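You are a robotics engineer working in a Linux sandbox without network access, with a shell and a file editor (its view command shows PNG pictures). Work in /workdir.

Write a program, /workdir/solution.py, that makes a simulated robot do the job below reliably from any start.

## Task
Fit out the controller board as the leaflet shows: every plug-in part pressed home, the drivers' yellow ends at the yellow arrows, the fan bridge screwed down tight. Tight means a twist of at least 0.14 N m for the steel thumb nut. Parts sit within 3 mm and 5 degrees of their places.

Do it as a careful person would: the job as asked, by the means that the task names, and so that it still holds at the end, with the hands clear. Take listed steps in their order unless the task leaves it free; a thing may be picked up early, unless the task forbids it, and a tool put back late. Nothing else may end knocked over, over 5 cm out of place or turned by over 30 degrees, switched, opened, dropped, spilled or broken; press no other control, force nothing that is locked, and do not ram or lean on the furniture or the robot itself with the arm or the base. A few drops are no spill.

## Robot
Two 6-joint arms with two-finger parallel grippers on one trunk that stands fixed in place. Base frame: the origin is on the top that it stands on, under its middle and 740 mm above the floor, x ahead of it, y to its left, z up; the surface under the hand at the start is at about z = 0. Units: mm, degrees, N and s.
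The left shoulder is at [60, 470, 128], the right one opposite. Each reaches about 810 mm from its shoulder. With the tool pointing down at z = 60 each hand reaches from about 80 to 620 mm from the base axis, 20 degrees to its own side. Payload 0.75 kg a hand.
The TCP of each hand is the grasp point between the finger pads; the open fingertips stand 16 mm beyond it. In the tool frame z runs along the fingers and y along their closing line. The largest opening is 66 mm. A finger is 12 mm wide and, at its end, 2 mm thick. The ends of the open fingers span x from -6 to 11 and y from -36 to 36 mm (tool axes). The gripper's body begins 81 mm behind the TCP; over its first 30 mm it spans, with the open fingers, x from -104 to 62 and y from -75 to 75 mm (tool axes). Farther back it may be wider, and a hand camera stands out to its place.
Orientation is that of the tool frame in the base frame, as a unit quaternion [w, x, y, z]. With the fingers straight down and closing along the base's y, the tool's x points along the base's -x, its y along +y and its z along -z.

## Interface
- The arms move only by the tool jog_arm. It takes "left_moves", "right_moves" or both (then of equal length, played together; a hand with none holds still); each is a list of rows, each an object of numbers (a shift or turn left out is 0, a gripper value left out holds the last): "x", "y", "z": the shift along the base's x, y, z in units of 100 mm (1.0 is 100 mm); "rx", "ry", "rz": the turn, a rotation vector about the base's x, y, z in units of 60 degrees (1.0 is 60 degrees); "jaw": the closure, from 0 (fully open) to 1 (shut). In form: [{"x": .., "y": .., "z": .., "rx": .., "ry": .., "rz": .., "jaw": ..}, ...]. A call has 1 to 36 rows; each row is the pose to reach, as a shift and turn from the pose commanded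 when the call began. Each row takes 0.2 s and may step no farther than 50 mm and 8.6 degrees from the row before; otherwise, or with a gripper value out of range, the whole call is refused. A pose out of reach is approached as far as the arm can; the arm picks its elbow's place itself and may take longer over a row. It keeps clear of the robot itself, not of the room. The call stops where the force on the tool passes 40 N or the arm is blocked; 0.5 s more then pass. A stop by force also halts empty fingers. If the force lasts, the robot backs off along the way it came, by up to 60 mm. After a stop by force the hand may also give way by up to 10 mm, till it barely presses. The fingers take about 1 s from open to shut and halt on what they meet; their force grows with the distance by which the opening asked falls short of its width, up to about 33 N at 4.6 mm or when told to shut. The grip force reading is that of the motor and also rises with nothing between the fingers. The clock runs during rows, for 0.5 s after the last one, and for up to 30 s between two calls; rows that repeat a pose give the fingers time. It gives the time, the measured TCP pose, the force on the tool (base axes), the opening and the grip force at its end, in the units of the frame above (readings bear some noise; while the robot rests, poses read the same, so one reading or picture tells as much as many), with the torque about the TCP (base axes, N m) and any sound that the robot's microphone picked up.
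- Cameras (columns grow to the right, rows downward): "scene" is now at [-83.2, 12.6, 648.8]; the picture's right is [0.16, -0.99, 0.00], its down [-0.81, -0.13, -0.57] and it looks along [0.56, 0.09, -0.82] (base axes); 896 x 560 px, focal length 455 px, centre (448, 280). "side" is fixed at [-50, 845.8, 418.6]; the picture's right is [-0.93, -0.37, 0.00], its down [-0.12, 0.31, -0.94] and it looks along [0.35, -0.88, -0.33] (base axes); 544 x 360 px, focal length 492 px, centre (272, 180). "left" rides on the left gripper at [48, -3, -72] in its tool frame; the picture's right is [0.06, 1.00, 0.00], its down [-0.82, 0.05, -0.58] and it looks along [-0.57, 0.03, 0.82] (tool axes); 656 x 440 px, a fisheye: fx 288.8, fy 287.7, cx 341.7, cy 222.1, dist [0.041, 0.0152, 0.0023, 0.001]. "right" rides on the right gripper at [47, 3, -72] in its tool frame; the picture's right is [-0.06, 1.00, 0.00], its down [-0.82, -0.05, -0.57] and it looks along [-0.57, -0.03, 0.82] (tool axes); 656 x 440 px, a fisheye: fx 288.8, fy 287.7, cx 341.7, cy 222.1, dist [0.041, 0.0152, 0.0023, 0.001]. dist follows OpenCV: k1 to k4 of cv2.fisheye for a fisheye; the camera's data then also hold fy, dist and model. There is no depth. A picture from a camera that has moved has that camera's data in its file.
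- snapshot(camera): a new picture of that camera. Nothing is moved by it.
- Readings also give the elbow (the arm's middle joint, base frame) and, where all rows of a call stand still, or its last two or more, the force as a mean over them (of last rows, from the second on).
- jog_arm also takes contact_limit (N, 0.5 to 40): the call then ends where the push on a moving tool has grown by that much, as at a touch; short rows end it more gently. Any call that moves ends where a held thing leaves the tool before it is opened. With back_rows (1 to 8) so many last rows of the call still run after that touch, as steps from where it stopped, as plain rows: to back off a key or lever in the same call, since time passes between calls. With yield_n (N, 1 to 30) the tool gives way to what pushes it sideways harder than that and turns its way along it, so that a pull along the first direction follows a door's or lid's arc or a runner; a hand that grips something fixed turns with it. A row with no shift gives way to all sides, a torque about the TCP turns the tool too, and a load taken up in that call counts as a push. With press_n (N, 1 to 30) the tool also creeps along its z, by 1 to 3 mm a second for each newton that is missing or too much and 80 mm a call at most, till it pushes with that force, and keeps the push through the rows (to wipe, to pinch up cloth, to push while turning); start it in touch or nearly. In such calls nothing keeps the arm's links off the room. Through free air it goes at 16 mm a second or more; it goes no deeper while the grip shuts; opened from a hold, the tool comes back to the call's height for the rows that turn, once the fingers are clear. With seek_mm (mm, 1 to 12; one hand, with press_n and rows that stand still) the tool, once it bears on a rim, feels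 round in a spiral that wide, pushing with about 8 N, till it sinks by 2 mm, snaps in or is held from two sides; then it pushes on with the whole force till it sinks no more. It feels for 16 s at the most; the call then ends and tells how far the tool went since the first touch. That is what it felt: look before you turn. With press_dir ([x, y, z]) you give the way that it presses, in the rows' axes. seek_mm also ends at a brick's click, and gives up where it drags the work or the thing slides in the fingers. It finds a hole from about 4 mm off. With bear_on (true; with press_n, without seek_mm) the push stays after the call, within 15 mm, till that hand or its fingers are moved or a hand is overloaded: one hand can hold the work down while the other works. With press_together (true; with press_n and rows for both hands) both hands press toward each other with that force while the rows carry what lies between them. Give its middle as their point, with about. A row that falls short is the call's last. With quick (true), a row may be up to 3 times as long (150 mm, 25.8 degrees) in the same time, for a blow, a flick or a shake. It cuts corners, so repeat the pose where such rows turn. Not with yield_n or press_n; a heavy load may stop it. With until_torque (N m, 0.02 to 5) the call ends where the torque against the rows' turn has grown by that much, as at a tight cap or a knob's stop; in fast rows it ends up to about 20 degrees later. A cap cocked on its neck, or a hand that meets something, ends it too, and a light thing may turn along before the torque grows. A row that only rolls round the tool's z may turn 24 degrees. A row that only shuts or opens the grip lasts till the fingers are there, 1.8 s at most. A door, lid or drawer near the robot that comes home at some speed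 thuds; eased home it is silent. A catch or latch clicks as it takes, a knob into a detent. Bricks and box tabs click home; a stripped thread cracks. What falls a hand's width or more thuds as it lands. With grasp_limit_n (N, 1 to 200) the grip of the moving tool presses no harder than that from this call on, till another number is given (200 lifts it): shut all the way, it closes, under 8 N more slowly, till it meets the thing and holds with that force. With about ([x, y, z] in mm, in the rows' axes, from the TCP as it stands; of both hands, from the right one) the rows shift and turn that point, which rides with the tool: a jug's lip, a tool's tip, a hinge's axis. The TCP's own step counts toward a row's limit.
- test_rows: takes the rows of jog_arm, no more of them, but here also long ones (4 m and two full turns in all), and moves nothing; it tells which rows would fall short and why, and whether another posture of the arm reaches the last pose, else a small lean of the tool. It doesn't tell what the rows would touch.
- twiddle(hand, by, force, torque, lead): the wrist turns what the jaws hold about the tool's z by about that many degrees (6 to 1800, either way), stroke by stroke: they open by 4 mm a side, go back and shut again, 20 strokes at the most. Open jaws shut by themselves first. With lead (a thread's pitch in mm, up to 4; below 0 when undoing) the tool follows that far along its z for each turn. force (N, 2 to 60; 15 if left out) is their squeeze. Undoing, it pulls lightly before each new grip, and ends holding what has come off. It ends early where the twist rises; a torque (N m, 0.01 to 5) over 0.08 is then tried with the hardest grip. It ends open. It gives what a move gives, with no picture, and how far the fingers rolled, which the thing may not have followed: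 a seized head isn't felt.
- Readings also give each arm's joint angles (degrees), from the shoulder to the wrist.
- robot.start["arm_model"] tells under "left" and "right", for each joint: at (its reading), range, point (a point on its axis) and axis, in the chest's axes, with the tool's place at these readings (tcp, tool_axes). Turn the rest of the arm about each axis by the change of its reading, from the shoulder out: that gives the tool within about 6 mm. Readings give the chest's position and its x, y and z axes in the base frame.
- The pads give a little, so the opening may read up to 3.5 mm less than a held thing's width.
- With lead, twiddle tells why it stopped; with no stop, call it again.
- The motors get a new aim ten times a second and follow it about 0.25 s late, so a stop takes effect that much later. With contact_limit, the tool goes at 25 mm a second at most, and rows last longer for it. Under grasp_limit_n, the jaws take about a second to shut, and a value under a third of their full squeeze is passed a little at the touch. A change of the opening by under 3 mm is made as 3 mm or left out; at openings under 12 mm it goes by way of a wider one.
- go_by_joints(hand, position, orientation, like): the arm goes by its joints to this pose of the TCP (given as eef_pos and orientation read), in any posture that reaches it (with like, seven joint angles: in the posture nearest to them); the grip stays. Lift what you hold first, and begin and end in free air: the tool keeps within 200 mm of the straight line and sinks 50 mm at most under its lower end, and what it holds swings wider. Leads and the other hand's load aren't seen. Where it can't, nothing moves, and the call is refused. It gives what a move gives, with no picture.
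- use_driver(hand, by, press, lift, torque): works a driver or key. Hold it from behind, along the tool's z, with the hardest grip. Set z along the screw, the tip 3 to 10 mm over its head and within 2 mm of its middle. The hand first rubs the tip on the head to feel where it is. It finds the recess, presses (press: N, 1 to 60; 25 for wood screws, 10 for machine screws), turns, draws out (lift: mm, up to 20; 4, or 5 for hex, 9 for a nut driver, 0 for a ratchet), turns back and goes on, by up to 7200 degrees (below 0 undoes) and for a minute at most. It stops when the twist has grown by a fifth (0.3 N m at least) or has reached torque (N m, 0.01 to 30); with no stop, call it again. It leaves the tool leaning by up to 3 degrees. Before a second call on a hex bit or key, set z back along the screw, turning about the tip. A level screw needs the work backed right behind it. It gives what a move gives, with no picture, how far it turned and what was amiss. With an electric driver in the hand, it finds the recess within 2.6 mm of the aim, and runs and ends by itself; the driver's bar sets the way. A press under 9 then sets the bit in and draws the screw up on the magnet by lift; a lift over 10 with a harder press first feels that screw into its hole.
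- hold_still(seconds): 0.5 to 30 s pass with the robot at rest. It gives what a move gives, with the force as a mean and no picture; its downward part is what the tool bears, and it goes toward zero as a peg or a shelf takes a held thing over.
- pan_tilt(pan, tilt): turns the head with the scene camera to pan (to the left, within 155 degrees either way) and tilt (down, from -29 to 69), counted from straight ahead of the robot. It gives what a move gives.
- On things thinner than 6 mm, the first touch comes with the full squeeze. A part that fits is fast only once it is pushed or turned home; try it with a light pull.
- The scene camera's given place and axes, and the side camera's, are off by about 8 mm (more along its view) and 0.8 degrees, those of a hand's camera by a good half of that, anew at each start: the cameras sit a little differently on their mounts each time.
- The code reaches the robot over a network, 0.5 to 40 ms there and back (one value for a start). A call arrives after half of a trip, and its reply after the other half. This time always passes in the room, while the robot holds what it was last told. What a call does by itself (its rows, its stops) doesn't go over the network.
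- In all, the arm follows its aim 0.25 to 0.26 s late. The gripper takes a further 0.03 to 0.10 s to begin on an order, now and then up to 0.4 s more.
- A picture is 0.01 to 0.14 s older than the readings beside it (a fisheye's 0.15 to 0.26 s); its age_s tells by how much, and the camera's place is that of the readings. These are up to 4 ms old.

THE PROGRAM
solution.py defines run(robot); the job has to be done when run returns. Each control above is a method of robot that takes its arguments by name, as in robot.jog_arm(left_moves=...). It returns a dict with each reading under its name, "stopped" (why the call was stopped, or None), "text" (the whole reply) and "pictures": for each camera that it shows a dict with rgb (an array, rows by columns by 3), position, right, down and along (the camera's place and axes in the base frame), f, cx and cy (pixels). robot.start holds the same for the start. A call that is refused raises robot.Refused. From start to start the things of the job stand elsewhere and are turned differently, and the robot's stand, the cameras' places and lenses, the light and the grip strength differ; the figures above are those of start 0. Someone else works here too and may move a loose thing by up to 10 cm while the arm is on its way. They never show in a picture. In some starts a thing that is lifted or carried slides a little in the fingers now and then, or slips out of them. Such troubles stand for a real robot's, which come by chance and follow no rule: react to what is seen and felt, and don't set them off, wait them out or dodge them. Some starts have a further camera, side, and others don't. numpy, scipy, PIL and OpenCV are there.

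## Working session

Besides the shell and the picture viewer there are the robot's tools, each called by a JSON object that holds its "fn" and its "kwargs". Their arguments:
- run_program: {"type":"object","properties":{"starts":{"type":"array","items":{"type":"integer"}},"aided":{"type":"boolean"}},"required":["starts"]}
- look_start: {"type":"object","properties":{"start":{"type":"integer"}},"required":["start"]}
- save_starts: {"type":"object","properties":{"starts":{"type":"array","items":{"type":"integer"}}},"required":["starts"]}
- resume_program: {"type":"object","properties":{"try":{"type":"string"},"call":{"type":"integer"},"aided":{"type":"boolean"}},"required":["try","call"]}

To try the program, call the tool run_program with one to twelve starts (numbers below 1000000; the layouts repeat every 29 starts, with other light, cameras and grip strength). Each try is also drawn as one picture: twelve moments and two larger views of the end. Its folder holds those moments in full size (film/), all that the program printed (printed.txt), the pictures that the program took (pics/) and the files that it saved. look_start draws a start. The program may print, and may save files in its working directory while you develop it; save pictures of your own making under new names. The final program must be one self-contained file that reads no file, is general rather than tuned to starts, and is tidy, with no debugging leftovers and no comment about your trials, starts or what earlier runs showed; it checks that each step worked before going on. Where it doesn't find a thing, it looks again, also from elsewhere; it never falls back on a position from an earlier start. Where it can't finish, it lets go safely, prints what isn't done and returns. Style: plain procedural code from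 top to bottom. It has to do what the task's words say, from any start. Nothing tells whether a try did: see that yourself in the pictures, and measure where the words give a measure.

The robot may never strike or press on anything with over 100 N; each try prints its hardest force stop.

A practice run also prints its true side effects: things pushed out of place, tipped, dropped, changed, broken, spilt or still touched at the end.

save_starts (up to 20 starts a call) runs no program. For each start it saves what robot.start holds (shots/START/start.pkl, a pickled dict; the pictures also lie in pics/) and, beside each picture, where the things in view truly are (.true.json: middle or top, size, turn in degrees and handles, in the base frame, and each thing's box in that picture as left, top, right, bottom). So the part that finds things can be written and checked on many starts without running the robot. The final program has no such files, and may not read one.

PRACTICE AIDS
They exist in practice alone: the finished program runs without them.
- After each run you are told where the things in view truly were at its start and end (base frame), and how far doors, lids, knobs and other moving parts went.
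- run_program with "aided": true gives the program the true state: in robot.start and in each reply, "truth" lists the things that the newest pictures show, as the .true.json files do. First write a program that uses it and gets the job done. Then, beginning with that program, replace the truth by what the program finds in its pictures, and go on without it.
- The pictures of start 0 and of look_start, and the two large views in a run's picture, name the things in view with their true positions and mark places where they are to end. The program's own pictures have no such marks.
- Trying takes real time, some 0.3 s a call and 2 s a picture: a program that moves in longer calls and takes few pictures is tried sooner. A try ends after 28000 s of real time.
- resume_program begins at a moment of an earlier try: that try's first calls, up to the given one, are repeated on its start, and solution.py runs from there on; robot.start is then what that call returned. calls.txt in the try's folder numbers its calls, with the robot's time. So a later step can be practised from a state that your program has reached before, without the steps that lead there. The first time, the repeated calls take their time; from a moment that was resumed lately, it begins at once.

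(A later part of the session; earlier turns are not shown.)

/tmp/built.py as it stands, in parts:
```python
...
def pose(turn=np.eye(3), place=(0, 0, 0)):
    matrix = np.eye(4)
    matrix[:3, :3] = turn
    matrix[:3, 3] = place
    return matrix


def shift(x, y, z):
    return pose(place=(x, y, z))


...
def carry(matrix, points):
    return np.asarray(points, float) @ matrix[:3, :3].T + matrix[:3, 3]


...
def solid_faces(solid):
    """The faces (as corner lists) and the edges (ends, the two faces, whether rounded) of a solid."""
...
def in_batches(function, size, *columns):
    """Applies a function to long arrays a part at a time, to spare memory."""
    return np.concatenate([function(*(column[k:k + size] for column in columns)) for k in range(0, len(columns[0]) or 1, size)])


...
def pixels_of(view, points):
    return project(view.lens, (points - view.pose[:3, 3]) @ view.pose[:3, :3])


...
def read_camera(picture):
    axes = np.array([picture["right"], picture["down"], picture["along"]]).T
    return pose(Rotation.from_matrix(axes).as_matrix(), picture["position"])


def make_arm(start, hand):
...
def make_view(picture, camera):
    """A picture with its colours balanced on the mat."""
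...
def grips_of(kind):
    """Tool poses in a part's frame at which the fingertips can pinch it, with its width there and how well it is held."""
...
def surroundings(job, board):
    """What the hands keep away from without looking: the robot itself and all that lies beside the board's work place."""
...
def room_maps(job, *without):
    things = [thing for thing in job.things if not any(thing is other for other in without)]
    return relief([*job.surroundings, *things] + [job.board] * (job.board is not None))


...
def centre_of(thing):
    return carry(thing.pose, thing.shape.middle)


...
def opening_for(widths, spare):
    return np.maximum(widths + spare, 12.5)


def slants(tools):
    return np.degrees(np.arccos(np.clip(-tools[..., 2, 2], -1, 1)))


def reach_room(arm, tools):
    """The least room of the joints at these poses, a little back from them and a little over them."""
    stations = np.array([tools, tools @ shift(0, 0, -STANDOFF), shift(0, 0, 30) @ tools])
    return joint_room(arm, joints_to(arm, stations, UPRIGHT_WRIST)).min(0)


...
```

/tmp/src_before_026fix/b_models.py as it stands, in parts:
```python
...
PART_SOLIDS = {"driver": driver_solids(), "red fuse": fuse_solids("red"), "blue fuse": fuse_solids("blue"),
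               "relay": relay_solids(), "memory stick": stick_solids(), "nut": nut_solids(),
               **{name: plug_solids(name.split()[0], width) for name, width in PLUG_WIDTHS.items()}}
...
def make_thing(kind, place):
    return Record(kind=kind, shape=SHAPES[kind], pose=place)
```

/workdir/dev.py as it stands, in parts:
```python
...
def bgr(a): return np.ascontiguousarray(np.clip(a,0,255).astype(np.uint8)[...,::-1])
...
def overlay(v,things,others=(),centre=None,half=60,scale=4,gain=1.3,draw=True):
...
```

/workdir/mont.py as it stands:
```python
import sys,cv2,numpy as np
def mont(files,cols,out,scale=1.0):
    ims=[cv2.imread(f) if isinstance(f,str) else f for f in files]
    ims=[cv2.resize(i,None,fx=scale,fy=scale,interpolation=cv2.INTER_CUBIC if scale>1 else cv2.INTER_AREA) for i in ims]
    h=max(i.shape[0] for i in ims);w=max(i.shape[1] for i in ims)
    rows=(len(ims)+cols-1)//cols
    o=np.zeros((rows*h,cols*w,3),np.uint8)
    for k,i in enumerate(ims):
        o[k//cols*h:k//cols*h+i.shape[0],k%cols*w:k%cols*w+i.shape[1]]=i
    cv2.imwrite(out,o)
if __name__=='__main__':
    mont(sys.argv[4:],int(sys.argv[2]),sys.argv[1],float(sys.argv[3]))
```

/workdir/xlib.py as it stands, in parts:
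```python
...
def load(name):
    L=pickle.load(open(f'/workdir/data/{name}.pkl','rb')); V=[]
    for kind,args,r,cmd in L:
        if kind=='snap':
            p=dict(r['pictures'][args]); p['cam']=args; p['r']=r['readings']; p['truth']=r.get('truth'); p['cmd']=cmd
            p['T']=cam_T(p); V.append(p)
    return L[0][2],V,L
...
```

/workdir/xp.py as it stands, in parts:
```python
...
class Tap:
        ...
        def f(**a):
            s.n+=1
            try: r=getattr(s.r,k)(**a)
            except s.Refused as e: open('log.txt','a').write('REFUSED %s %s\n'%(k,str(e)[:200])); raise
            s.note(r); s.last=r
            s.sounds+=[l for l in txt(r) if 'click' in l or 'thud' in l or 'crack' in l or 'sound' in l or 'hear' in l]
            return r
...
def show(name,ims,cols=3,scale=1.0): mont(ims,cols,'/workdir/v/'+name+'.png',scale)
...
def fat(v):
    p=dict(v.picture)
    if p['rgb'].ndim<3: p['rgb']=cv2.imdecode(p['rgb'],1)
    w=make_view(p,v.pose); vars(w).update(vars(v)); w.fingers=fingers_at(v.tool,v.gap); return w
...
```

```bash
cd /workdir && cat src/f_search.py src/k_find.py src/k_survey.py
```

```text
# ---------------------------------------------------------------- telling paints apart

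LEVELS = 32


def paint_table():
    """For each paint, how likely each colour is under any shade and sheen; the last row is for unknown things."""
    random = np.random.default_rng(1)
    count, rows = 60000, []
    for (*colour, shade, gleam), shiny in zip(PAINTS.values(), SHINY):
        chances = random.random((3, count, 1))
        light = (np.array(colour) / 255) ** 2.2 * np.exp(random.normal(0, shade, (count, 1)))
        light *= np.exp(random.normal(0, 0.04 + 0.08 * np.ptp(colour) / max(colour) + 0.05 * shiny, (count, 3)))
        light *= np.where(chances[0] < 0.25 * shiny, 1.5 * (PAINT_COLOURS[0] / 255) ** 2.2, 1)
        light *= np.where(chances[1] < 0.15, random.uniform(0.1, 0.7, (count, 1)), 1)
        light += random.exponential(gleam, (count, 1)) * np.where(chances[2] < 0.15, 10, 1)
        counts = np.bincount(colour_cells(255 * light ** (1 / 2.2) + random.normal(0, 2.5, (count, 3))), minlength=LEVELS ** 3)
        rows.append(gaussian_filter(counts.reshape((LEVELS,) * 3) / count, 0.6, mode="reflect").ravel() + 2e-7)
    unknown = gaussian_filter(np.mean(rows, 0).reshape((LEVELS,) * 3), 1.0, mode="reflect").ravel()
    return np.array([*rows, unknown], np.float32)


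def colour_cells(colours):
    levels = (np.sqrt(np.clip(colours, 0, 244) / 245) * LEVELS).astype(int)
    return (levels[..., 0] * LEVELS + levels[..., 1]) * LEVELS + levels[..., 2]


PAINT_TABLE = paint_table()


def background_odds(cells, paints, error=1.5):
    """How likely each pixel's colour is if it shows what is known to be there, allowing for small errors of place."""
    odds = 0.1 * PAINT_TABLE[-1][cells]
    for paint in np.unique(paints):
        share = np.minimum(2 * blur((paints == paint).astype(np.float32), error), 1)
        odds += 0.9 * share * PAINT_TABLE[paint][cells]
    return odds


def paint_evidence(cells, background, paint):
    return np.log(np.clip(PAINT_TABLE[paint, cells] / background, 0.08, 12))


# ---------------------------------------------------------------- finding how a part lies

PATCH, PATCH_CELL, SAMPLES, BEARINGS = 128, 0.55, 72, 8
FLAT_TURNS = np.array([frame(up, np.roll(up, 1)).T for up in (X, -X, Y, -Y, Z, -Z)])
# For each round of the search: poses kept, offspring of each, their shake (mm), their twist (radians) and the maps' softness.
STAGES = [(644, 4, 3.0, 0.05, 3), (200, 8, 2.2, 0.14, 3), (100, 12, 1.3, 0.12, 2),
          (50, 20, 0.9, 0.09, 2), (25, 30, 0.5, 0.06, 1), (14, 40, 0.3, 0.035, 1)]


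def sphere_points(count):
    heights = 1 - (2 * np.arange(count) + 1) / count
    angles = np.arange(count) * np.pi * (3 - np.sqrt(5))
    return np.c_[np.sqrt(1 - heights ** 2)[:, None] * np.c_[np.cos(angles), np.sin(angles)], heights]


ASPECT_DIRECTIONS = sphere_points(260)


@functools.cache
def aspects(kind):
    """For each direction to look from: evenly spread points of the faces and of the edges that are seen."""
    shape, random, rows = SHAPES[kind], np.random.default_rng(2), []
    steps = np.linspace(-shape.radius, shape.radius, 44)
    flat = np.stack(np.meshgrid(steps, steps), -1).reshape(-1, 2)
    edges = shape.edges
    planes = shape.seen.planes[edges.solids[:, None], edges.faces]
    for direction in ASPECT_DIRECTIONS:
        eye = shape.middle + 150 * direction
        rays = unit(shape.middle + flat @ frame(direction, X + 0.3 * Y)[:, :2].T - eye)
        ranges, solids, _ = cast(shape.seen, eye, rays)
        hit = np.nonzero(solids >= 0)[0]
        faces = hit[np.linspace(0, len(hit) - 1, SAMPLES).astype(int)]
        facing = (planes[..., :3] @ eye > planes[..., 3]).sum(1)
        clear = cast(shape.seen, eye, unit(edges.points - eye))[0] > norm(edges.points - eye, axis=1) - 0.5
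        weights = edges.lengths * norm(np.cross(edges.tangents, direction), axis=1) * clear
        weights *= np.where(edges.rounded, facing == 1, facing > 0) * np.where(facing == 1, 1, 0.6) * shape.boldness
        chosen = np.searchsorted(np.cumsum(weights), (np.arange(SAMPLES) + random.random()) / SAMPLES * weights.sum())
        rows.append((eye + rays[faces] * ranges[faces, None], shape.paints[solids[faces]], len(hit) * (steps[1] - steps[0]) ** 2,
                     edges.points[chosen], edges.tangents[chosen], weights.sum()))
    faces, paints, areas, points, tangents, lengths = (np.array(column) for column in zip(*rows))
    return Record(points=(np.concatenate([faces, points], 1) - shape.middle).astype(np.float32), paints=paints,
                  areas=areas, tangents=tangents.astype(np.float32), lengths=lengths)


def make_patch(view, centre, known):
    """A view redrawn as seen straight toward centre, with what known things lead one to expect in it."""
    eye = view.pose[:3, 3]
    depth = norm(centre - eye)
    axes = frame(centre - eye, view.pose[:3, 0])
    steps = (np.arange(PATCH) - (PATCH - 1) / 2) * PATCH_CELL
    rays = unit(np.stack([*np.meshgrid(steps, steps), np.full((PATCH, PATCH), depth)], -1)) @ axes.T
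    pixels = pixels_of(view, eye + rays)
    colours = sample(view.smooth, pixels)
    hits = trace([*known, *view.fingers], eye, rays.reshape(-1, 3))
    paints = hits.paints.reshape(PATCH, PATCH)
    cells = colour_cells(colours)
    hidden = (paints == PAINT_NAMES.index("finger")) & (hits.ranges.reshape(PATCH, PATCH) < depth - 22)
    usable = cv2.erode(((sample(view.valid, pixels) > 0.99) & ~hidden).astype(np.uint8), np.ones((5, 5))).astype(np.float32)
    tones = blur(np.sqrt(colours + np.float32(4)), 0.8)
    slopes = np.stack([cv2.Sobel(tones, cv2.CV_32F, *order, scale=1 / 8) for order in ((1, 0), (0, 1))], -1)
    angles = np.arange(BEARINGS) * np.pi / BEARINGS
    strengths = norm(slopes @ np.array([-np.sin(angles), np.cos(angles)], np.float32), axis=2)
    strengths = np.maximum(strengths - 0.6 * np.roll(strengths, BEARINGS // 2, 2), 0)
    lines = strengths ** 2 / (strengths ** 2 + (0.8 * view.grain) ** 2)
    expected = cv2.dilate((cv2.morphologyEx(hits.paints.reshape(PATCH, PATCH).astype(np.uint8), cv2.MORPH_GRADIENT, np.ones((3, 3))) > 0).astype(np.uint8), np.ones((3, 3)))
    lines = (lines * (1 - 0.5 * expected[..., None]) - 0.25) * usable[..., None]
    return Record(view=view, eye=eye, axes=axes, depth=depth, rays=rays, cells=cells, usable=usable, lines=lines,
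                  ranges=hits.ranges.reshape(PATCH, PATCH), background=background_odds(cells, paints))


def patch_maps(patch, kind, softness):
    """The evidence for each paint of a kind of part, and for edges of each bearing, blurred by softness."""
    paints = np.zeros((len(PAINTS), PATCH, PATCH), np.float32)
    for paint in np.unique(SHAPES[kind].paints):
        paints[paint] = blur(paint_evidence(patch.cells, patch.background, paint) * patch.usable, 0.5 * softness)
    spread = cv2.dilate(patch.lines, cv2.getStructuringElement(cv2.MORPH_ELLIPSE, (2 * int(softness) + 1,) * 2))
    return paints.ravel(), np.moveaxis(blur(spread, 0.6 * softness), 2, 0).ravel()


def quick_scores(kind, patches, maps, turns, middles):
    table, total = aspects(kind), 0
    for patch, (paints, lines) in zip(patches, maps):
        aspect = (np.einsum("hij,hi->hj", turns, patch.eye - middles) @ ASPECT_DIRECTIONS.T).argmax(1)
        into = (turns.transpose(0, 2, 1) @ patch.axes).astype(np.float32)
        points = table.points[aspect] @ into + ((middles - patch.eye) @ patch.axes).astype(np.float32)[:, None]
        spots = points[..., :2] * (np.float32(patch.depth / PATCH_CELL) / points[..., 2:]) + np.float32(PATCH / 2)
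        spots = np.clip(spots, 0, PATCH - 1).astype(np.int32)
        spots = spots[..., 1] * PATCH + spots[..., 0]
        seen = points[..., 2] < patch.ranges.ravel()[spots] + 4
        tangents = table.tangents[aspect] @ into[:, :, :2]
        bearings = np.rint(np.arctan2(tangents[..., 1], tangents[..., 0]) * (BEARINGS / np.pi)).astype(np.int32) % BEARINGS
        faces = paints[table.paints[aspect] * PATCH ** 2 + spots[:, :SAMPLES]] * seen[:, :SAMPLES]
        edges = lines[bearings * PATCH ** 2 + spots[:, SAMPLES:]] * seen[:, SAMPLES:]
        nearness = (patch.depth / points[:, 0, 2]) ** 2
        total = total + nearness * (faces.mean(1) * table.areas[aspect] + 4 * edges.mean(1) * table.lengths[aspect])
    return total / len(patches)


def lowest_points(kind, turns, middles):
    shape = SHAPES[kind]
    return (turns[:, 2] @ (shape.corners - shape.middle).T).min(1) + middles[:, 2]


def evolve(kind, patches, turns, middles, stages, freedom=np.eye(6)):
    """Shakes poses ever more finely, as far as freedom lets them move, and keeps those that agree best with the patches."""
    random = np.random.default_rng(3)
    for keep, brood, shake, twist, softness in stages:
        maps = [patch_maps(patch, kind, softness) for patch in patches]
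        steps = random.normal(size=(keep, brood, 6)) * np.repeat([shake, twist], 3) @ freedom
        steps[:, 0] = 0
        turns = Rotation.from_rotvec(steps[..., 3:].reshape(-1, 3)).as_matrix() @ np.repeat(turns[:keep], brood, 0)
        middles = (middles[:keep, None] + steps[..., :3]).reshape(-1, 3)
        middles[:, 2] -= np.minimum(lowest_points(kind, turns, middles), 0)
        scores = quick_scores(kind, patches, maps, turns, middles).reshape(keep, brood)
        best = np.arange(keep) * brood + scores.argmax(1)
        best = best[np.argsort(-scores.max(1))]
        turns, middles = turns[best], middles[best]
        repeats = np.tril(likeness(kind, turns, turns) > np.cos(1.5 * twist + 0.1), -1).any(1)
        order = np.argsort(repeats, kind="stable")
        turns, middles = turns[order], middles[order]
    return [pose(turn, middle - turn @ SHAPES[kind].middle) for turn, middle in zip(turns[:6], middles)]


def likely_poses(kind, patches, centre):
    """The few poses of a part near centre that agree best with the patches, by a search over all its turns."""
    yaws = Rotation.from_rotvec(np.outer(np.arange(24) * np.pi / 12, Z)).as_matrix()
    turns = np.r_[(yaws[:, None] @ FLAT_TURNS).reshape(-1, 3, 3), Rotation.random(500, np.random.default_rng(4)).as_matrix()]
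    return evolve(kind, patches, turns, np.tile(centre, (len(turns), 1)), STAGES)


def nearby_poses(kind, patches, guess, freedom=np.eye(6)):
    """The few poses near a guess that agree best with the patches."""
    turns, middles = np.tile(guess[:3, :3], (100, 1, 1)), np.tile(carry(guess, SHAPES[kind].middle), (100, 1))
    return evolve(kind, patches, turns, middles, [(100, 6, 3, 0.35, 3), *STAGES[2:]], freedom)[:4]


def likeness(kind, first, second):
    """The cosine of the angle between turns, where turns that a part's symmetry makes alike count as the same."""
    axes = np.einsum("aik,bik->abk", first, second)
    if kind == "nut":
        return axes[..., 2]
    sideways = axes[..., 0] + axes[..., 1]
    return (axes[..., 2] + (sideways if kind == "driver" else np.abs(sideways)) - 1) / 2


def refine(thing, views, known, reaches=(3, 2, 1.5, 1.2), prior=np.diag(np.repeat([3, 0.15], 3) ** -2.0), anchor=None):
    """Moves a thing till its edges meet those in the views. Returns the share of its edges that were met."""
    first = thing.pose if anchor is None else anchor
    for number, reach in enumerate(reaches):
        if number % 2 == 0:
            seen = [visible_edges(view, thing, known) for view in views]
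        matrix, pull = prior, prior @ step_between(thing.pose, first)
        met = total = 0
        for view, edges in zip(views, seen):
            if len(edges.index):
                misses, weights, moves = edge_terms(view, thing.pose, edges, reach)
                weights = weights * thing.shape.boldness[edges.index]
                met += np.sum(weights * tapered(misses, 1.5))
                total += np.sum(np.minimum(edges.spans, 6) / 6 * thing.shape.boldness[edges.index])
                weighted = moves.T * weights * tapered(misses, 1.2 * reach) / 0.5 ** 2
                matrix, pull = matrix + weighted @ moves, pull + weighted @ misses
        thing.pose = nudged(thing.pose, np.linalg.solve(matrix, pull))
    thing.certainty = matrix
    return FAINTNESS.get(thing.kind, 1) * met / max(total, 1)


def exact_score(thing, patches):
    """The evidence of the colours for a thing, in mm2 a view, from drawing it into the patches."""
    total = 0
    for patch in patches:
        hits = trace([thing], patch.eye, patch.rays.reshape(-1, 3))
        own = (hits.things == 0) & (hits.ranges < patch.ranges.ravel() + 1)
        evidence = paint_evidence(patch.cells.ravel()[own], patch.background.ravel()[own], hits.paints[own])
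        total += evidence @ patch.usable.ravel()[own] * PATCH_CELL ** 2
    return total / len(patches)


def judged(kind, places, views, known, patches, **options):
    """The best of some guesses at a part's pose, each refined. Its trust is above zero as far as it is really there."""
    found = []
    for place in places:
        thing = Record(kind=kind, shape=SHAPES[kind], pose=place)
        thing.met = refine(thing, views, known, **options)
        colour = exact_score(thing, patches)
        thing.score = colour / FAINTNESS.get(kind, 1) ** 2 + 900 * thing.met
        thing.trust = (thing.met - 0.25) * np.clip(colour / (2.5 * thing.shape.radius ** 2), 0.25, 1) * (1.5 if kind == "driver" else 1)
        found.append(thing)
    return max(found, key=lambda thing: thing.score)


def fit_part(kind, centre, views, known, guesses=None):
    """The part of this kind near centre as the views show it. Without guesses, all its turns are searched."""
    patches = [make_patch(view, centre, known) for view in views]
    return judged(kind, guesses or likely_poses(kind, patches, centre), views, known, patches)


# ---------------------------------------------------------------- finding the large things

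CELL = 2.0
GROUND = np.stack(np.meshgrid(np.arange(-40, 640, CELL), np.arange(-200, 620, CELL), indexing="ij"), -1)
ON_THE_MAT = np.diag(np.array([8, 8, 0.3, 0.002, 0.002, 0.1]) ** -2)
FREE = np.diag(np.array([8, 8, 5, 0.08, 0.08, 0.1]) ** -2)


def ground_at(height):
    return np.dstack([GROUND, np.full(GROUND.shape[:2], height)])


def open_pixels(view):
    """Which pixels of a view show something other than its rim and the fingers."""
    mask = view.valid.copy()
    for finger in view.fingers:
        for solid in finger.shape.solids:
            points = np.concatenate([np.linspace(a, b, 8) for a, b, *_ in solid_faces(solid)[1]])
            cv2.fillConvexPoly(mask, cv2.convexHull(pixels_of(view, carry(finger.pose, points)).astype(np.int32)), 0)
    return cv2.erode(mask, np.ones((7, 7)))


def ground_evidence(views, paint, height):
    """For each cell of the ground, how strongly the views speak for this paint at this height."""
    points, total, weights = ground_at(height), 0, 0.05
    for view in views:
        pixels = pixels_of(view, points)
        cells = colour_cells(sample(view.smooth, pixels))
        weight = sample(open_pixels(view), pixels) * (view.pose[2, 3] / norm(points - view.pose[:3, 3], axis=2)) ** 3
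        total = total + weight * paint_evidence(cells, (PAINT_TABLE[0, cells] + PAINT_TABLE[-1, cells]) / 2, PAINT_NAMES.index(paint))
        weights = weights + weight
    return (total / weights).astype(np.float32)


def footprint(solids, place, size, corner):
    mask = np.zeros(size, np.float32)
    for solid in solids:
        corners = (carry(place, solid.lower)[:, :2] - corner) / CELL
        cv2.fillConvexPoly(mask, np.rint(16 * corners[:, ::-1]).astype(np.int32), 1, shift=4)
    return mask


def best_place(evidence, solids, taken=(), yaws=range(-90, 90, 3)):
    """The level pose at which a footprint covers most evidence and has least round it, apart from what is taken."""
    half = int(max(norm(solid.lower, axis=1).max() for solid in solids) / CELL) + 6
    for thing in taken:
        evidence = evidence * (1 - cv2.dilate(footprint(thing.shape.firm, thing.pose, evidence.shape, GROUND[0, 0]), np.ones((3, 3))))
    padded = cv2.copyMakeBorder(evidence, half, half, half, half, cv2.BORDER_CONSTANT)
    best = -np.inf, None
    for yaw in yaws:
        inside = footprint(solids, pose(turn_about(Z, yaw)), (2 * half + 1,) * 2, -half * CELL)
        scores = cv2.matchTemplate(padded, 2 * inside - cv2.dilate(inside, np.ones((9, 9))), cv2.TM_CCORR)
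        if scores.max() > best[0]:
            best = scores.max(), pose(turn_about(Z, yaw), (*GROUND.reshape(-1, 2)[scores.argmax()], 0))
    return best[1]


def best_fit(things, views, known, prior):
    """Of some guesses at a large thing, the one whose edges fit the views best."""
    for thing in things:
        near = sorted(views, key=lambda view: -view_worth(view, thing.pose[:3, 3]))[:5]
        thing.met = refine(thing, near, known, (6, 4, 3, 2, 1.5, 1.2), prior)
    return max(things, key=lambda thing: thing.met)


def view_worth(view, point):
    """How well a view shows a point: its scale there, less where the rim or the fingers are near."""
    if not hasattr(view, "opening"):
        view.opening = blur(open_pixels(view), 8)
    offset = point - view.pose[:3, 3]
    return sample(view.opening, pixels_of(view, point[None]))[0] ** 4 * 200 * (-offset[2]) ** 0.5 / norm(offset) ** 1.5


def place_of_board(views):
    return best_place(ground_evidence(views, "pcb", PCB_TOP), SHAPES["board"].firm[1:2])


def find_bridge(views, known):
    place = best_place(ground_evidence(views, "teal", 13), SHAPES["bridge"].firm[:1], [t for t in known if t.kind != "rest"])
    lies = ((12, X, 0), (1, X, 0), (7, X, 4), (7, X, -4), (7, Y, 14), (7, Y, -14))
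    guesses = [make_thing("bridge", place @ pose(turn_about(axis, tilt), (0, 0, height))) for height, axis, tilt in lies]
    return best_fit([best_fit(guesses, views, known, FREE)], views, known, FREE)


def find_fixtures(job, views):
    """The leaflet, the tray, the holders, the bridge and its rest, as far as the views show them."""
    white = ground_evidence(views, "holder", 5)
    behind = carry(inverse(job.board.pose), ground_at(0))
    strip = best_place(ground_evidence(views, "paper", 3) * (behind[..., 0] > 150) * (behind[..., 1] < 240),
                       [block(0, 0, 14, 420, (0, 1), "paper")], yaws=range(-15, 16))
    found = [make_thing("leaflet", strip @ shift(-9, 0, 0))]
    before = carry(inverse(strip), ground_at(0))[..., 0] < -8
    white *= before & (behind[..., 1] > -320) & (behind[..., 1] < 260)
    wood = ground_evidence(views, "wood", 0) * before * (behind[..., 0] > -200)
    edge = np.cumsum(np.clip(wood, -1, 1).sum(0)).argmax()
    found.append(make_thing("bench", shift(job.board.pose[0, 3], GROUND[0, edge, 1] + CELL / 2, 0)))
    place = best_place(ground_evidence(views, "tray", 10), SHAPES["tray"].firm[:1])
    found.append(best_fit([make_thing("tray", place)], views, [], ON_THE_MAT))
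    for _ in range(2):
        place = best_place(white, SHAPES["plug holder"].firm[:1], [job.board, *found])
        guesses = [make_thing(kind, place @ pose(turn_about(Z, turn))) for kind in ("driver holder", "plug holder") for turn in (0, 180)]
        found.append(best_fit(guesses, views, [job.board], ON_THE_MAT))
    found.append(find_bridge(views, [job.board, *found]))
    rest = best_fit([make_thing("rest", best_place(white, SHAPES["rest"].firm, [job.board, *found]))], views, found, ON_THE_MAT)
    if rest.met < 0.35:
        rest.pose = pose(frame(Z, found[-1].pose[:3, 0]), found[-1].pose[:3, 3] * [1, 1, 0])
    return [*found, rest]


# ---------------------------------------------------------------- finding the small parts

TELLING_PAINTS = {"driver": ("navy", "purple", "yellow", "gold"), "red fuse": ("red",), "blue fuse": ("blue",), "relay": ("grey",),
                  "memory stick": ("cream",), "green plug": ("green",), "orange plug": ("orange",), "black plug": ("black",),
                  "nut": ("steel",)}
DULL_KINDS = ("blue fuse", "black plug", "nut", "memory stick")
HEIGHTS, LEAST_TRUST = (4, 10, 16, 23, 32), 0.025


def expectation(view, known):
    """For every other pixel of a view: its colour's cell, how likely known things make that, and their range."""
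    rows, columns = view.valid.shape
    rays = pixel_rays(view.lens, np.stack(np.meshgrid(np.arange(0, columns, 2), np.arange(0, rows, 2)), -1)) @ view.pose[:3, :3].T
    hits = trace(known, view.pose[:3, 3], rays.reshape(-1, 3))
    cells = colour_cells(view.smooth[::2, ::2])
    odds = background_odds(cells, hits.paints.reshape(cells.shape), 0.9)
    return cells, odds, (hits.ranges.reshape(cells.shape) * open_pixels(view)[::2, ::2]).astype(np.float32)


def part_evidence(views, known, kinds):
    """For each kind, height and cell of the ground: how strongly the views speak for such a part there."""
    points = np.array([ground_at(height) for height in HEIGHTS], np.float32)
    totals, weights = dict.fromkeys(kinds, 0), 0.25
    for view in views:
        cells, odds, ranges = expectation(view, known)
        pixels = np.array([pixels_of(view, level) / 2 for level in points], np.float32)
        reach = norm(points - view.pose[:3, 3].astype(np.float32), axis=-1)
        weight = (sample(ranges, pixels) > reach - 8) * (float(view.pose[2, 3]) / reach) ** 2 * (200 / reach)
        weights = weights + weight
        for kind in kinds:
            evidence = np.max([paint_evidence(cells, odds, PAINT_NAMES.index(paint)) for paint in TELLING_PAINTS[kind]], 0)
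            totals[kind] = totals[kind] + weight * sample(np.maximum(evidence, -0.7).astype(np.float32), pixels)
    return {kind: np.array([blur(level, 1.8) for level in total / weights]) for kind, total in totals.items()}


def peaks(evidence, allowed, count):
    """The places of the highest peaks that stand alone, with their heights."""
    best = np.maximum(evidence.max(0), 0).astype(np.float32)
    best = (best - cv2.morphologyEx(best, cv2.MORPH_OPEN, np.ones((17, 17))) - blur(best, 8)) * allowed
    i, k = np.nonzero((best == cv2.dilate(best, np.ones((11, 11)))) & (best > 0))
    order = np.argsort(-best[i, k])[:count]
    return [(best[a, b], np.r_[GROUND[a, b], HEIGHTS[evidence[:, a, b].argmax()]]) for a, b in zip(i[order], k[order])]


def work_area(job):
    """How readily a part is taken to lie on each cell of the ground; less so on the board, whose print misleads."""
    places = carry(inverse(job.board.pose), ground_at(0))
    allowed = (places[..., 1] < 252) & (places[..., 0] > -270) & ((places[..., 0] < 175) | (places[..., 1] < 222))
    for thing in job.things:
        places = carry(inverse(thing.pose), ground_at(0))
        if thing.kind == "leaflet":
            allowed &= places[..., 0] < -5
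        if thing.kind == "bench":
            allowed &= places[..., 1] > -30
    robot = footprint(job.surroundings[0].shape.firm, np.eye(4), allowed.shape, GROUND[0, 0])
    board = footprint(job.board.shape.firm[1:2], job.board.pose, allowed.shape, GROUND[0, 0])
    return allowed * (1 - cv2.dilate(robot, np.ones((11, 11)))) * (1 - 0.6 * board)


def best_views(views, point, count):
    """Some views that show a point well and from different sides."""
    worths, sides, chosen = np.array([view_worth(view, point) for view in views]), unit([view.pose[:3, 3] - point for view in views]), []
    for _ in range(count):
        index = worths.argmax()
        if worths[index] > 0.03:
            chosen.append(views[index])
            worths = worths * np.minimum(1, norm(sides - sides[index], axis=1) / 0.6)
    return chosen


def centre_of(thing):
    return carry(thing.pose, thing.shape.middle)


def overlaps(thing, others):
    """Whether a thing takes up room that another one has."""
    points = carry(thing.pose, 0.6 * thing.shape.edges.points[::3] + 0.4 * thing.shape.middle)
    return any(np.mean(clearance(other.shape.bulk, carry(inverse(other.pose), points)) < -0.5) > 0.2 for other in others)


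def find_parts(job, views, wanted):
    """The parts that the views show beyond the known things, of each kind up to as many as wanted names."""
    known, allowed, found = [job.board, *job.things], work_area(job), []
    for kinds in ([kind for kind in TELLING_PAINTS if kind not in DULL_KINDS], DULL_KINDS):
        kinds = [kind for kind in kinds if kind in wanted]
        evidence, guesses = part_evidence(views, known + found, kinds), []
        for kind in kinds:
            spots = peaks(evidence[kind], allowed, wanted.count(kind) + 3)
            for height, spot in spots:
                if height > 0.25 * spots[0][0] and len(best_views(views, spot, 4)) > 1:
                    guesses.append(fit_part(kind, spot, best_views(views, spot, 4), known + found))
        for holder in [thing for thing in job.things if thing.kind == "plug holder" and "memory stick" in kinds]:
            stick = make_thing("memory stick", holder.pose @ shift(*STICK_POCKET))
            guesses.append(fit_part(stick.kind, centre_of(stick), best_views(views, centre_of(stick), 4), known + found, [stick.pose]))
        for thing in sorted(guesses, key=lambda thing: -thing.trust):
            if thing.trust > LEAST_TRUST and [t.kind for t in found].count(thing.kind) < wanted.count(thing.kind) \
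                    and not overlaps(thing, [t for t in known + found if t.kind in PART_SOLIDS]):
                found.append(thing)
        job.guesses = getattr(job, "guesses", []) + guesses  # dev
    return found


# ---------------------------------------------------------------- surveying the work place

# Where each hand looks in the survey, from the board's middle, and toward which heading.
SURVEY = {"left": [(0, 0, 0), (140, 170, 50), (20, 190, 100), (-130, 130, 60), (-30, 120, -130), (-150, -20, -170),
                   (-40, -120, -100), (110, -70, -50), (150, 60, 10), (10, 20, -90)],
          "right": [(0, -150, 90), (-140, -170, 160), (-30, -130, 170), (130, -180, 50), (120, -210, -10), (-100, -200, -60),
                    (10, -190, 10)]}


def glance(job):
    """The board's place as the head's camera shows it. The arms are lifted aside first."""
    for arm in job.arms.values():
        follow(job, arm, [arm.home])
    take_reply(job, job.robot.pan_tilt(pan=22, tilt=58))
    take_reply(job, job.robot.hold_still(seconds=0.5))
    picture = job.robot.snapshot(camera="scene")["pictures"]["scene"]
    return place_of_board([make_view(picture, read_camera(picture))])


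def survey(job, arm, place, turn):
    """Views of the mat from high above, each turned by so many degrees from its usual heading."""
    maps = relief([*job.surroundings, obstacle([box((-300, 230), (-320, 400), (0, 70), "mat")], place),
                   obstacle(leaflet_solids(), place @ shift(185, 0, 0))])
    views = [look_at(job, arm, maps, carry(place, (x, y, 0)), 230, heading + turn) for x, y, heading in SURVEY[arm.hand]]
    go_home(job, arm, maps)
    return [view for view in views if view and view.marks_met[0] > 0.6 * view.marks_met[1]]


def first_survey(job):
    """Calibrates both arms and finds the board. Returns the views."""
    place, views = glance(job), []
    job.surroundings = surroundings(job, place)
    for arm in job.arms.values():
        own = survey(job, arm, place, 0)
        find_fingers(arm, own[-5:])
        views += own
        job.board = best_fit([make_thing("board", place_of_board(views))], views, [], ON_THE_MAT)
    job.surroundings = surroundings(job, job.board.pose)
    return views


def take_stock(job, views):
    """Makes the list of things anew: the fitted parts, and the fixtures and loose parts that the views show."""
    job.things = job.fitted + find_fixtures(job, views)
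    wanted = [kind for kind, _ in job.tasks]
    for thing in job.fitted:
        wanted.remove(thing.kind)
    job.things += find_parts(job, views, wanted)
    log(job, "stock", [(thing.kind, round(getattr(thing, "trust", 0), 2), check(job, thing)) for thing in job.things if thing.kind in PART_SOLIDS])  # dev
```

```bash
cd /workdir && cat t44.py | head -40; grep -n "CHECKPOINT.*no plan" runs/029_start0/log.txt | head -2; grep -n "CHECKPOINT.*no plan" runs/029_start6/log.txt | head -2; sed -n 106,110p runs/029_start0/log.txt;  sed -n 47,64p runs/029_start6/log.txt | cut -c1-200; cat shots.py
```

```text
from xp import *
job,more=pickle.load(open(f'runs/027_start14/ck/363.pkl','rb'))
for kind,goals in job.tasks[4:11]:
    t=[t for t in job.things if t.kind==kind][0]; t0=time.time(); p=best_plan(job,t,goals); print(kind,t.pose[2,:3].round(1),p and (p.arm.hand,p.aside,round(p.worth,2),p.pick.widths,p.pick.holds.round(2)),'%.1f s'%(time.time()-t0))
110:CHECKPOINT 405 no plan
165:CHECKPOINT 582 no plan
64:CHECKPOINT 293 no plan
110:CHECKPOINT 426 no plan
CHECKPOINT 395 task 2
531/395/56 === task 2 driver 
543/405/57 inspect driver trust 0.55 met 0.62 ok #33
543/405/57 no plan 
CHECKPOINT 405 no plan
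CHECKPOINT 206 task 1
267/206/43 === task 1 driver 
279/217/44 inspect driver trust 0.48 met 0.57 ok #16
279/217/44 plan left aside worth 0.98 hold 0.78 margin 3.0 slant 34 width 13.9 up [ 0.48 -0.83 -0.29] 
282/220/44 reach left 11 met 0.71 [ 0.   0.  -0.1  0.3 -0.4  0.1] fix [-0.2 -0.2 -0.1  0.1  0.   0.1] #17
289/225/45 reach left 0 met 0.59 [-0.2  0.1 -0.1 -0.   0.3  0.8] fix [-0.2 -0.   0.   0.2  0.   0.1] #18
295/229/45 at grip [0.44 0.18 0.15] gap 23.6 F [-1.7, 0.2, -0.5] 
296/230/45 shut 12.9 of 13.9 
305/238/45 lay down [165.45 -31.95   7.6 ] up [ 0. -1.  0.] slant 0 [-0.32 -0.34  0.14] 
324/254/47 inspect driver trust -0.08 met 0.02 true [157.0, -30.0, 8.0] yaw 180.0 tilt 96, off [0.1 0.1 3.9] tilt 104 #19
340/268/49 search near [160. -32.   8.] [('driver', '0.26', 'ok')] 
359/282/51 inspect driver trust 0.50 met 0.65 ok #20
359/282/52 plan right  worth 1.86 hold 0.64 margin 3.0 slant 9 width 20.4 up [-0.01 -1.   -0.1 ] 
359/282/54 no way to hover right 
359/282/54 take failed 
378/293/56 inspect driver trust 0.35 met 0.55 ok #21
378/293/56 no plan 
CHECKPOINT 293 no plan
import sys,cv2,numpy as np
from mont import mont
ims=[]
for a in sys.argv[2:]:
    run,ns=a.split(':')
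    for n in ns.split(','):
        im=cv2.imread(f'/workdir/runs/{run}/shots/{int(n):03d}.jpg')
        ims+=[im[:,k:k+240] for k in range(0,im.shape[1],240)]
mont(ims,int(sys.argv[1]),'/workdir/v/shots.png',1.0)
```

View /workdir/runs/029_start0/film.png

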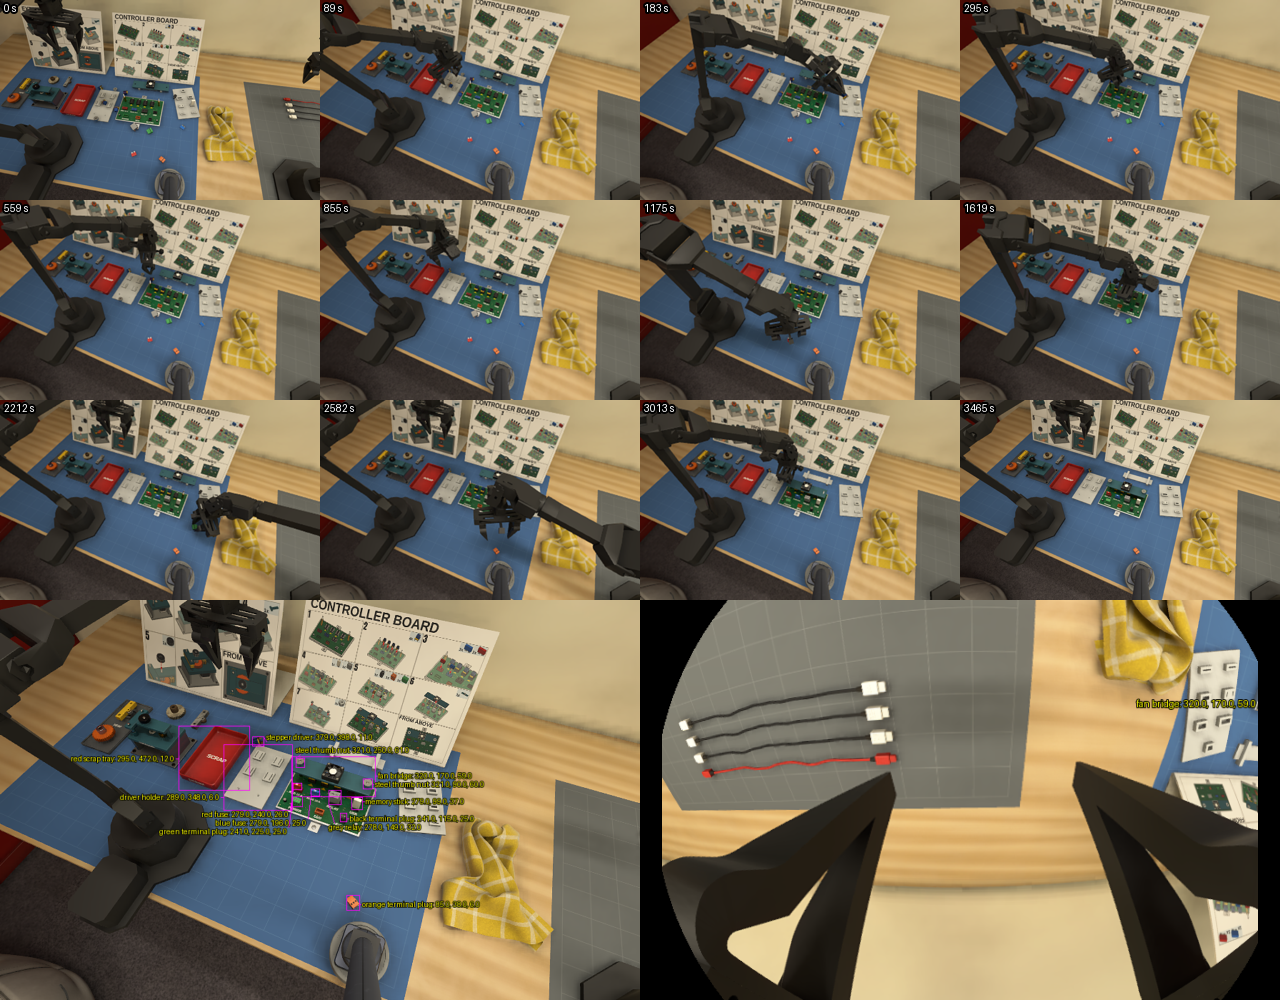

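```bash
cd /workdir && cat > why.py <<'EOF'
from xp import *
def why(job,thing):
    maps=room_maps(job,thing); print(thing.kind,centre_of(thing).round(),'axes z',thing.pose[2,:3].round(2))
    for arm in job.arms.values():
        g=grips_of(thing.kind); at=thing.pose@g.tools; s=slants(at); room=reach_room(arm,at)
        for lim in (55,70):
            k=(s<lim); a=k&(room>2)
            if not a.any(): print(arm.hand,lim,k.sum(),'unreachable',room[k].max().round(1)); continue
            b=in_batches(functools.partial(body_headroom,maps),200,at[a]); f=in_batches(functools.partial(finger_room,maps),100,at[a],opening_for(g.widths[a],3.4))
            print(arm.hand,lim,'slant ok',k.sum(),'reach',a.sum(),'body',(b>4).sum(),'finger',(f>-1).sum(),(f>0).sum(),'both',((b>4)&(f>-1)).sum(),'best finger with body %.1f'%f[b>4].max(initial=-99),'best body with finger %.1f'%b[f>-1].max(initial=-99))
if __name__=='__main__':
    job,more=pickle.load(open(sys.argv[1],'rb')); why(job,more['thing'])
EOF
timeout 200 python3 why.py runs/029_start0/ck/405.pkl; timeout 200 python3 why.py runs/029_start6/ck/293.pkl; python3 shots.py 6 029_start0:33 029_start6:19,20,21
```

```text
driver [368. 391.  11.] axes z [-0.48 -0.87 -0.11]
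left 55 slant ok 460 reach 460 body 0 finger 235 207 both 0 best finger with body -99.0 best body with finger -37.8
left 70 slant ok 1065 reach 1065 body 0 finger 255 227 both 0 best finger with body -99.0 best body with finger -37.8
right 55 460 unreachable -99.0
right 70 1065 unreachable -99.0
driver [205. 386.  13.] axes z [-0.26 -0.89 -0.38]
left 55 slant ok 538 reach 442 body 0 finger 395 377 both 0 best finger with body -99.0 best body with finger -99.0
left 70 slant ok 887 reach 753 body 0 finger 397 378 both 0 best finger with body -99.0 best body with finger -99.0
right 55 538 unreachable -99.0
right 70 887 unreachable -99.0
```

View /workdir/v/shots.png

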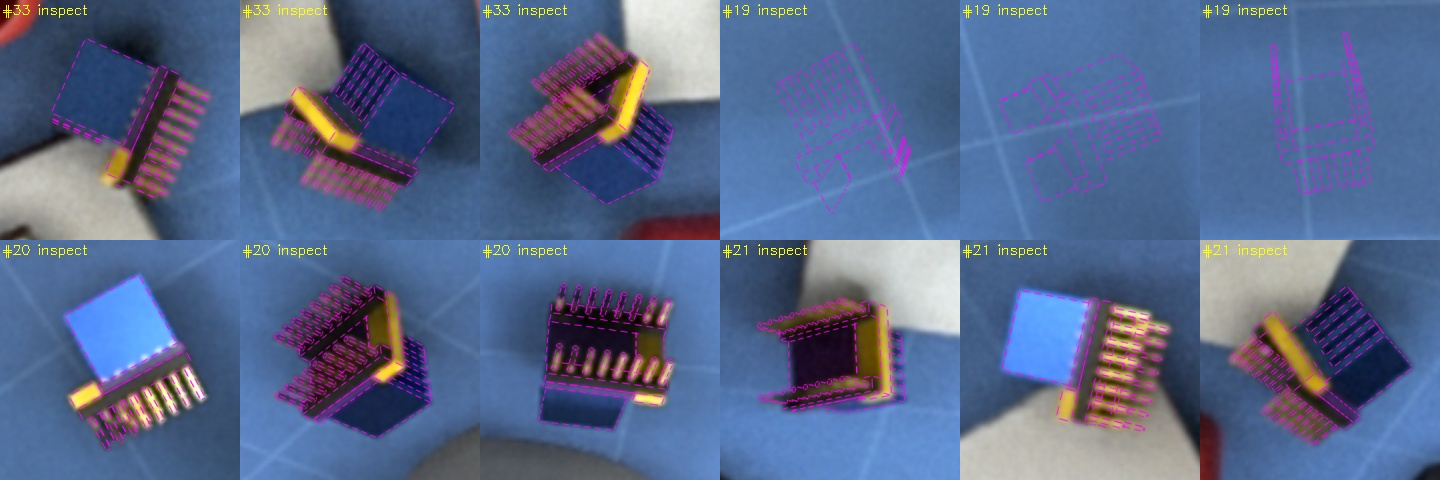

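```bash
cd /workdir && cat > t50.py <<'EOF'
from xp import *
ims=[]
for f in ('runs/029_start0/ck/405.pkl','runs/029_start6/ck/293.pkl'):
    job,more=pickle.load(open(f,'rb')); maps=room_maps(job); m=cv2.applyColorMap(np.clip(maps[2]*1.5,0,255).astype(np.uint8),cv2.COLORMAP_TURBO)
    c=(centre_of(more['thing'])[:2]-MAP_CORNER).astype(int); cv2.circle(m,(int(c[1]),int(c[0])),8,(255,255,255),2)
    ims.append(cv2.resize(m[::-1,::-1],(656,492)))
    print([(t.kind,t.pose[:3,3].round().tolist()) for t in job.things if t.kind not in PART_SOLIDS],job.grid)
V,t,k=pickle.load(open('runs/029_start6/shots/019.pkl','rb'))
for v in V:
    v=fat(v); print(v.hand,v.marks_met,v.located,v.pose[:3,3]); ims.append(overlay(v,[make_thing(*t)]+[make_thing(*x) for x in k if x[0] in('board','plug holder')],scale=1))
ims=[cv2.resize(i,(656,440)) for i in ims]
show('a',ims,3,0.75)
EOF
timeout 100 python3 t50.py; grep -n "def leaflet_solids" -A8 src/b_models.py
```

```text
[('leaflet', [465.0, 140.0, 0.0]), ('bench', [273.0, -103.0, 0.0]), ('tray', [284.0, 466.0, -1.0]), ('plug holder', [352.0, -38.0, -0.0]), ('driver holder', [278.0, 341.0, 0.0]), ('bridge', [418.0, 143.0, 12.0]), ('rest', [418.0, 143.0, 0.0])] [213.74 168.04]
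[('leaflet', [507.0, 161.0, 0.0]), ('bench', [288.0, -99.0, 0.0]), ('tray', [298.0, 470.0, -1.0]), ('plug holder', [293.0, -11.0, -0.0]), ('driver holder', [293.0, 345.0, 0.0]), ('bridge', [400.0, 145.0, 11.0]), ('rest', [436.0, 184.0, -0.0])] [228.06 172.56]
right (np.int64(125), 140) True [113.14 -12.84 130.38]
right (np.int64(199), 210) True [148.38 -83.06 128.28]
right (np.int64(185), 190) True [210.84 -35.95 133.38]
94:def leaflet_solids():
95-    """A leaning sheet and the room behind it, from its lower edge."""
96-    return [loft([(0, -210, 0), (200, -210, 0), (200, 210, 0), (0, 210, 0)],
97-                 [(152, -210, 260), (200, -210, 260), (200, 210, 260), (152, 210, 260)], "paper")]
98-
99-
100-def bench_solids():
101-    """The bare top beside the mat, from the mat's edge."""
102-    return [box((-400, 400), (-300, 0), (-1, 0.05), "wood", "mark"), box((-400, 400), (-300, 0), (-2, -1), "wood", "hull")]
```

View /workdir/v/a.png

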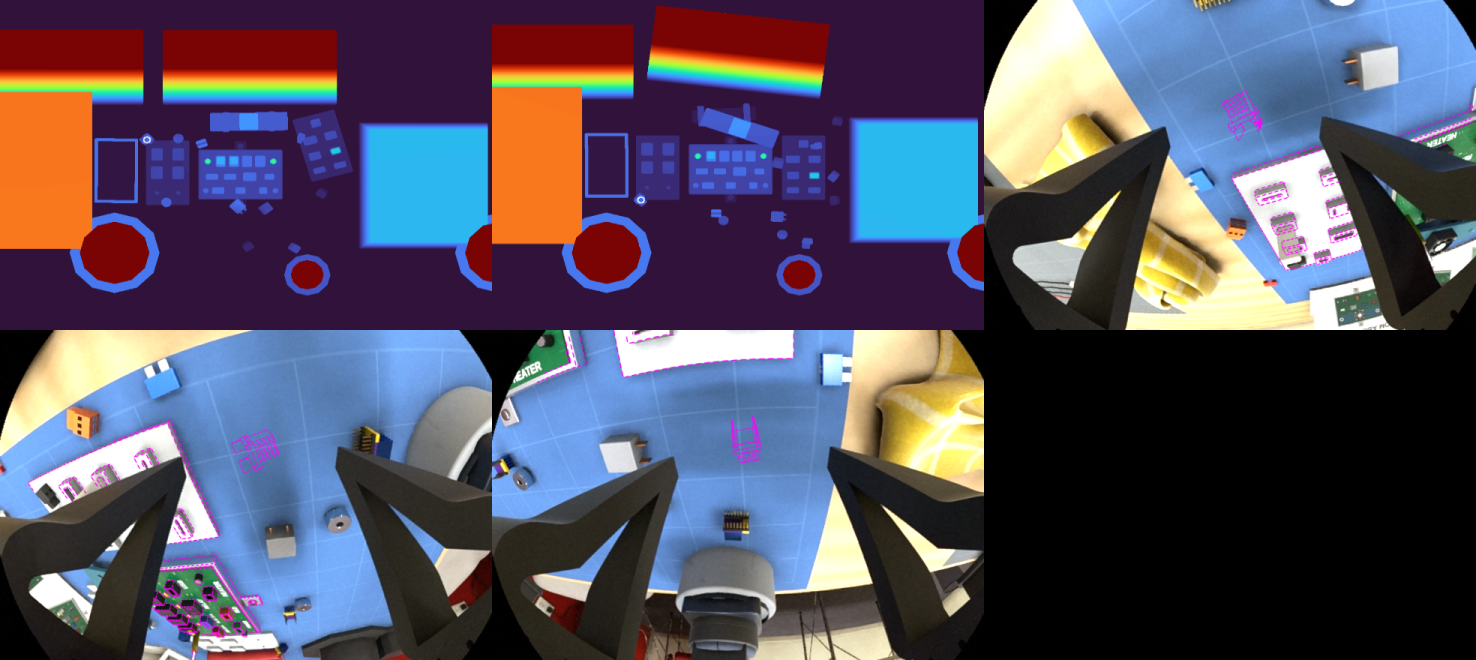

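```bash
cd /workdir && cat > t51.py <<'EOF'
from xp import *
job,more=pickle.load(open('runs/029_start0/ck/405.pkl','rb'))
ims=[]
def wire(im,v,solids,T=np.eye(4),col=(255,0,255),s=1):
    for so in solids:
        for a,b,*_ in solid_faces(so)[1]:
            P=carry(T,np.linspace(a,b,20)); ok=(P-v.pose[:3,3])@v.pose[:3,2]>20
            if ok.sum()>1: cv2.polylines(im,[(pixels_of(v,P[ok])*s).astype(np.int32)],False,col,1,cv2.LINE_AA)
for st,cam in ((0,'scene'),(0,'side'),(0,'left'),(6,'scene')):
    S=pickle.load(open(f'shots/{st}/start.pkl','rb')); p=S['pictures'].get(cam)
    v=make_view(p,read_camera(p)); s=900/p['rgb'].shape[1]; im=cv2.resize(bgr(p['rgb']*1.4),None,fx=s,fy=s,interpolation=cv2.INTER_CUBIC)
    job.arms={h:make_arm(S,h) for h in('left','right')}
    O=surroundings(job,shift(284.7,169.7,0))
    for o in O[:2]: wire(im,v,o.shape.firm,o.pose,s=s)
    ims.append(cv2.resize(im,(900,580)))
show('a',ims,2,1)
EOF
timeout 100 python3 t51.py; python3 - <<'EOF'
import json,glob
seen={}
for f in glob.glob('/workdir/shots/*/pics/*.true.json'):
    d=json.load(open(f)); d=d if isinstance(d,list) else d.get('things',d)
    for o in d:
        c=o.get('centre') or o.get('middle')
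        if c and (c[1]>500): seen.setdefault(o['name'],set()).add((tuple(c),tuple(o.get('size',())),o.get('yaw')))
for k,v in seen.items(): print(k,len(v),list(v)[:3])
EOF
```

```text
black thumb nut 1 [((280.0, 630.0, 94.0), (26.0, 26.0, 13.0), -90.0)]
extruder cover 1 [((280.0, 620.0, 84.0), (100.0, 64.0, 8.0), -90.0)]
motor pinion 1 [((280.0, 595.0, 60.0), (), None)]
```

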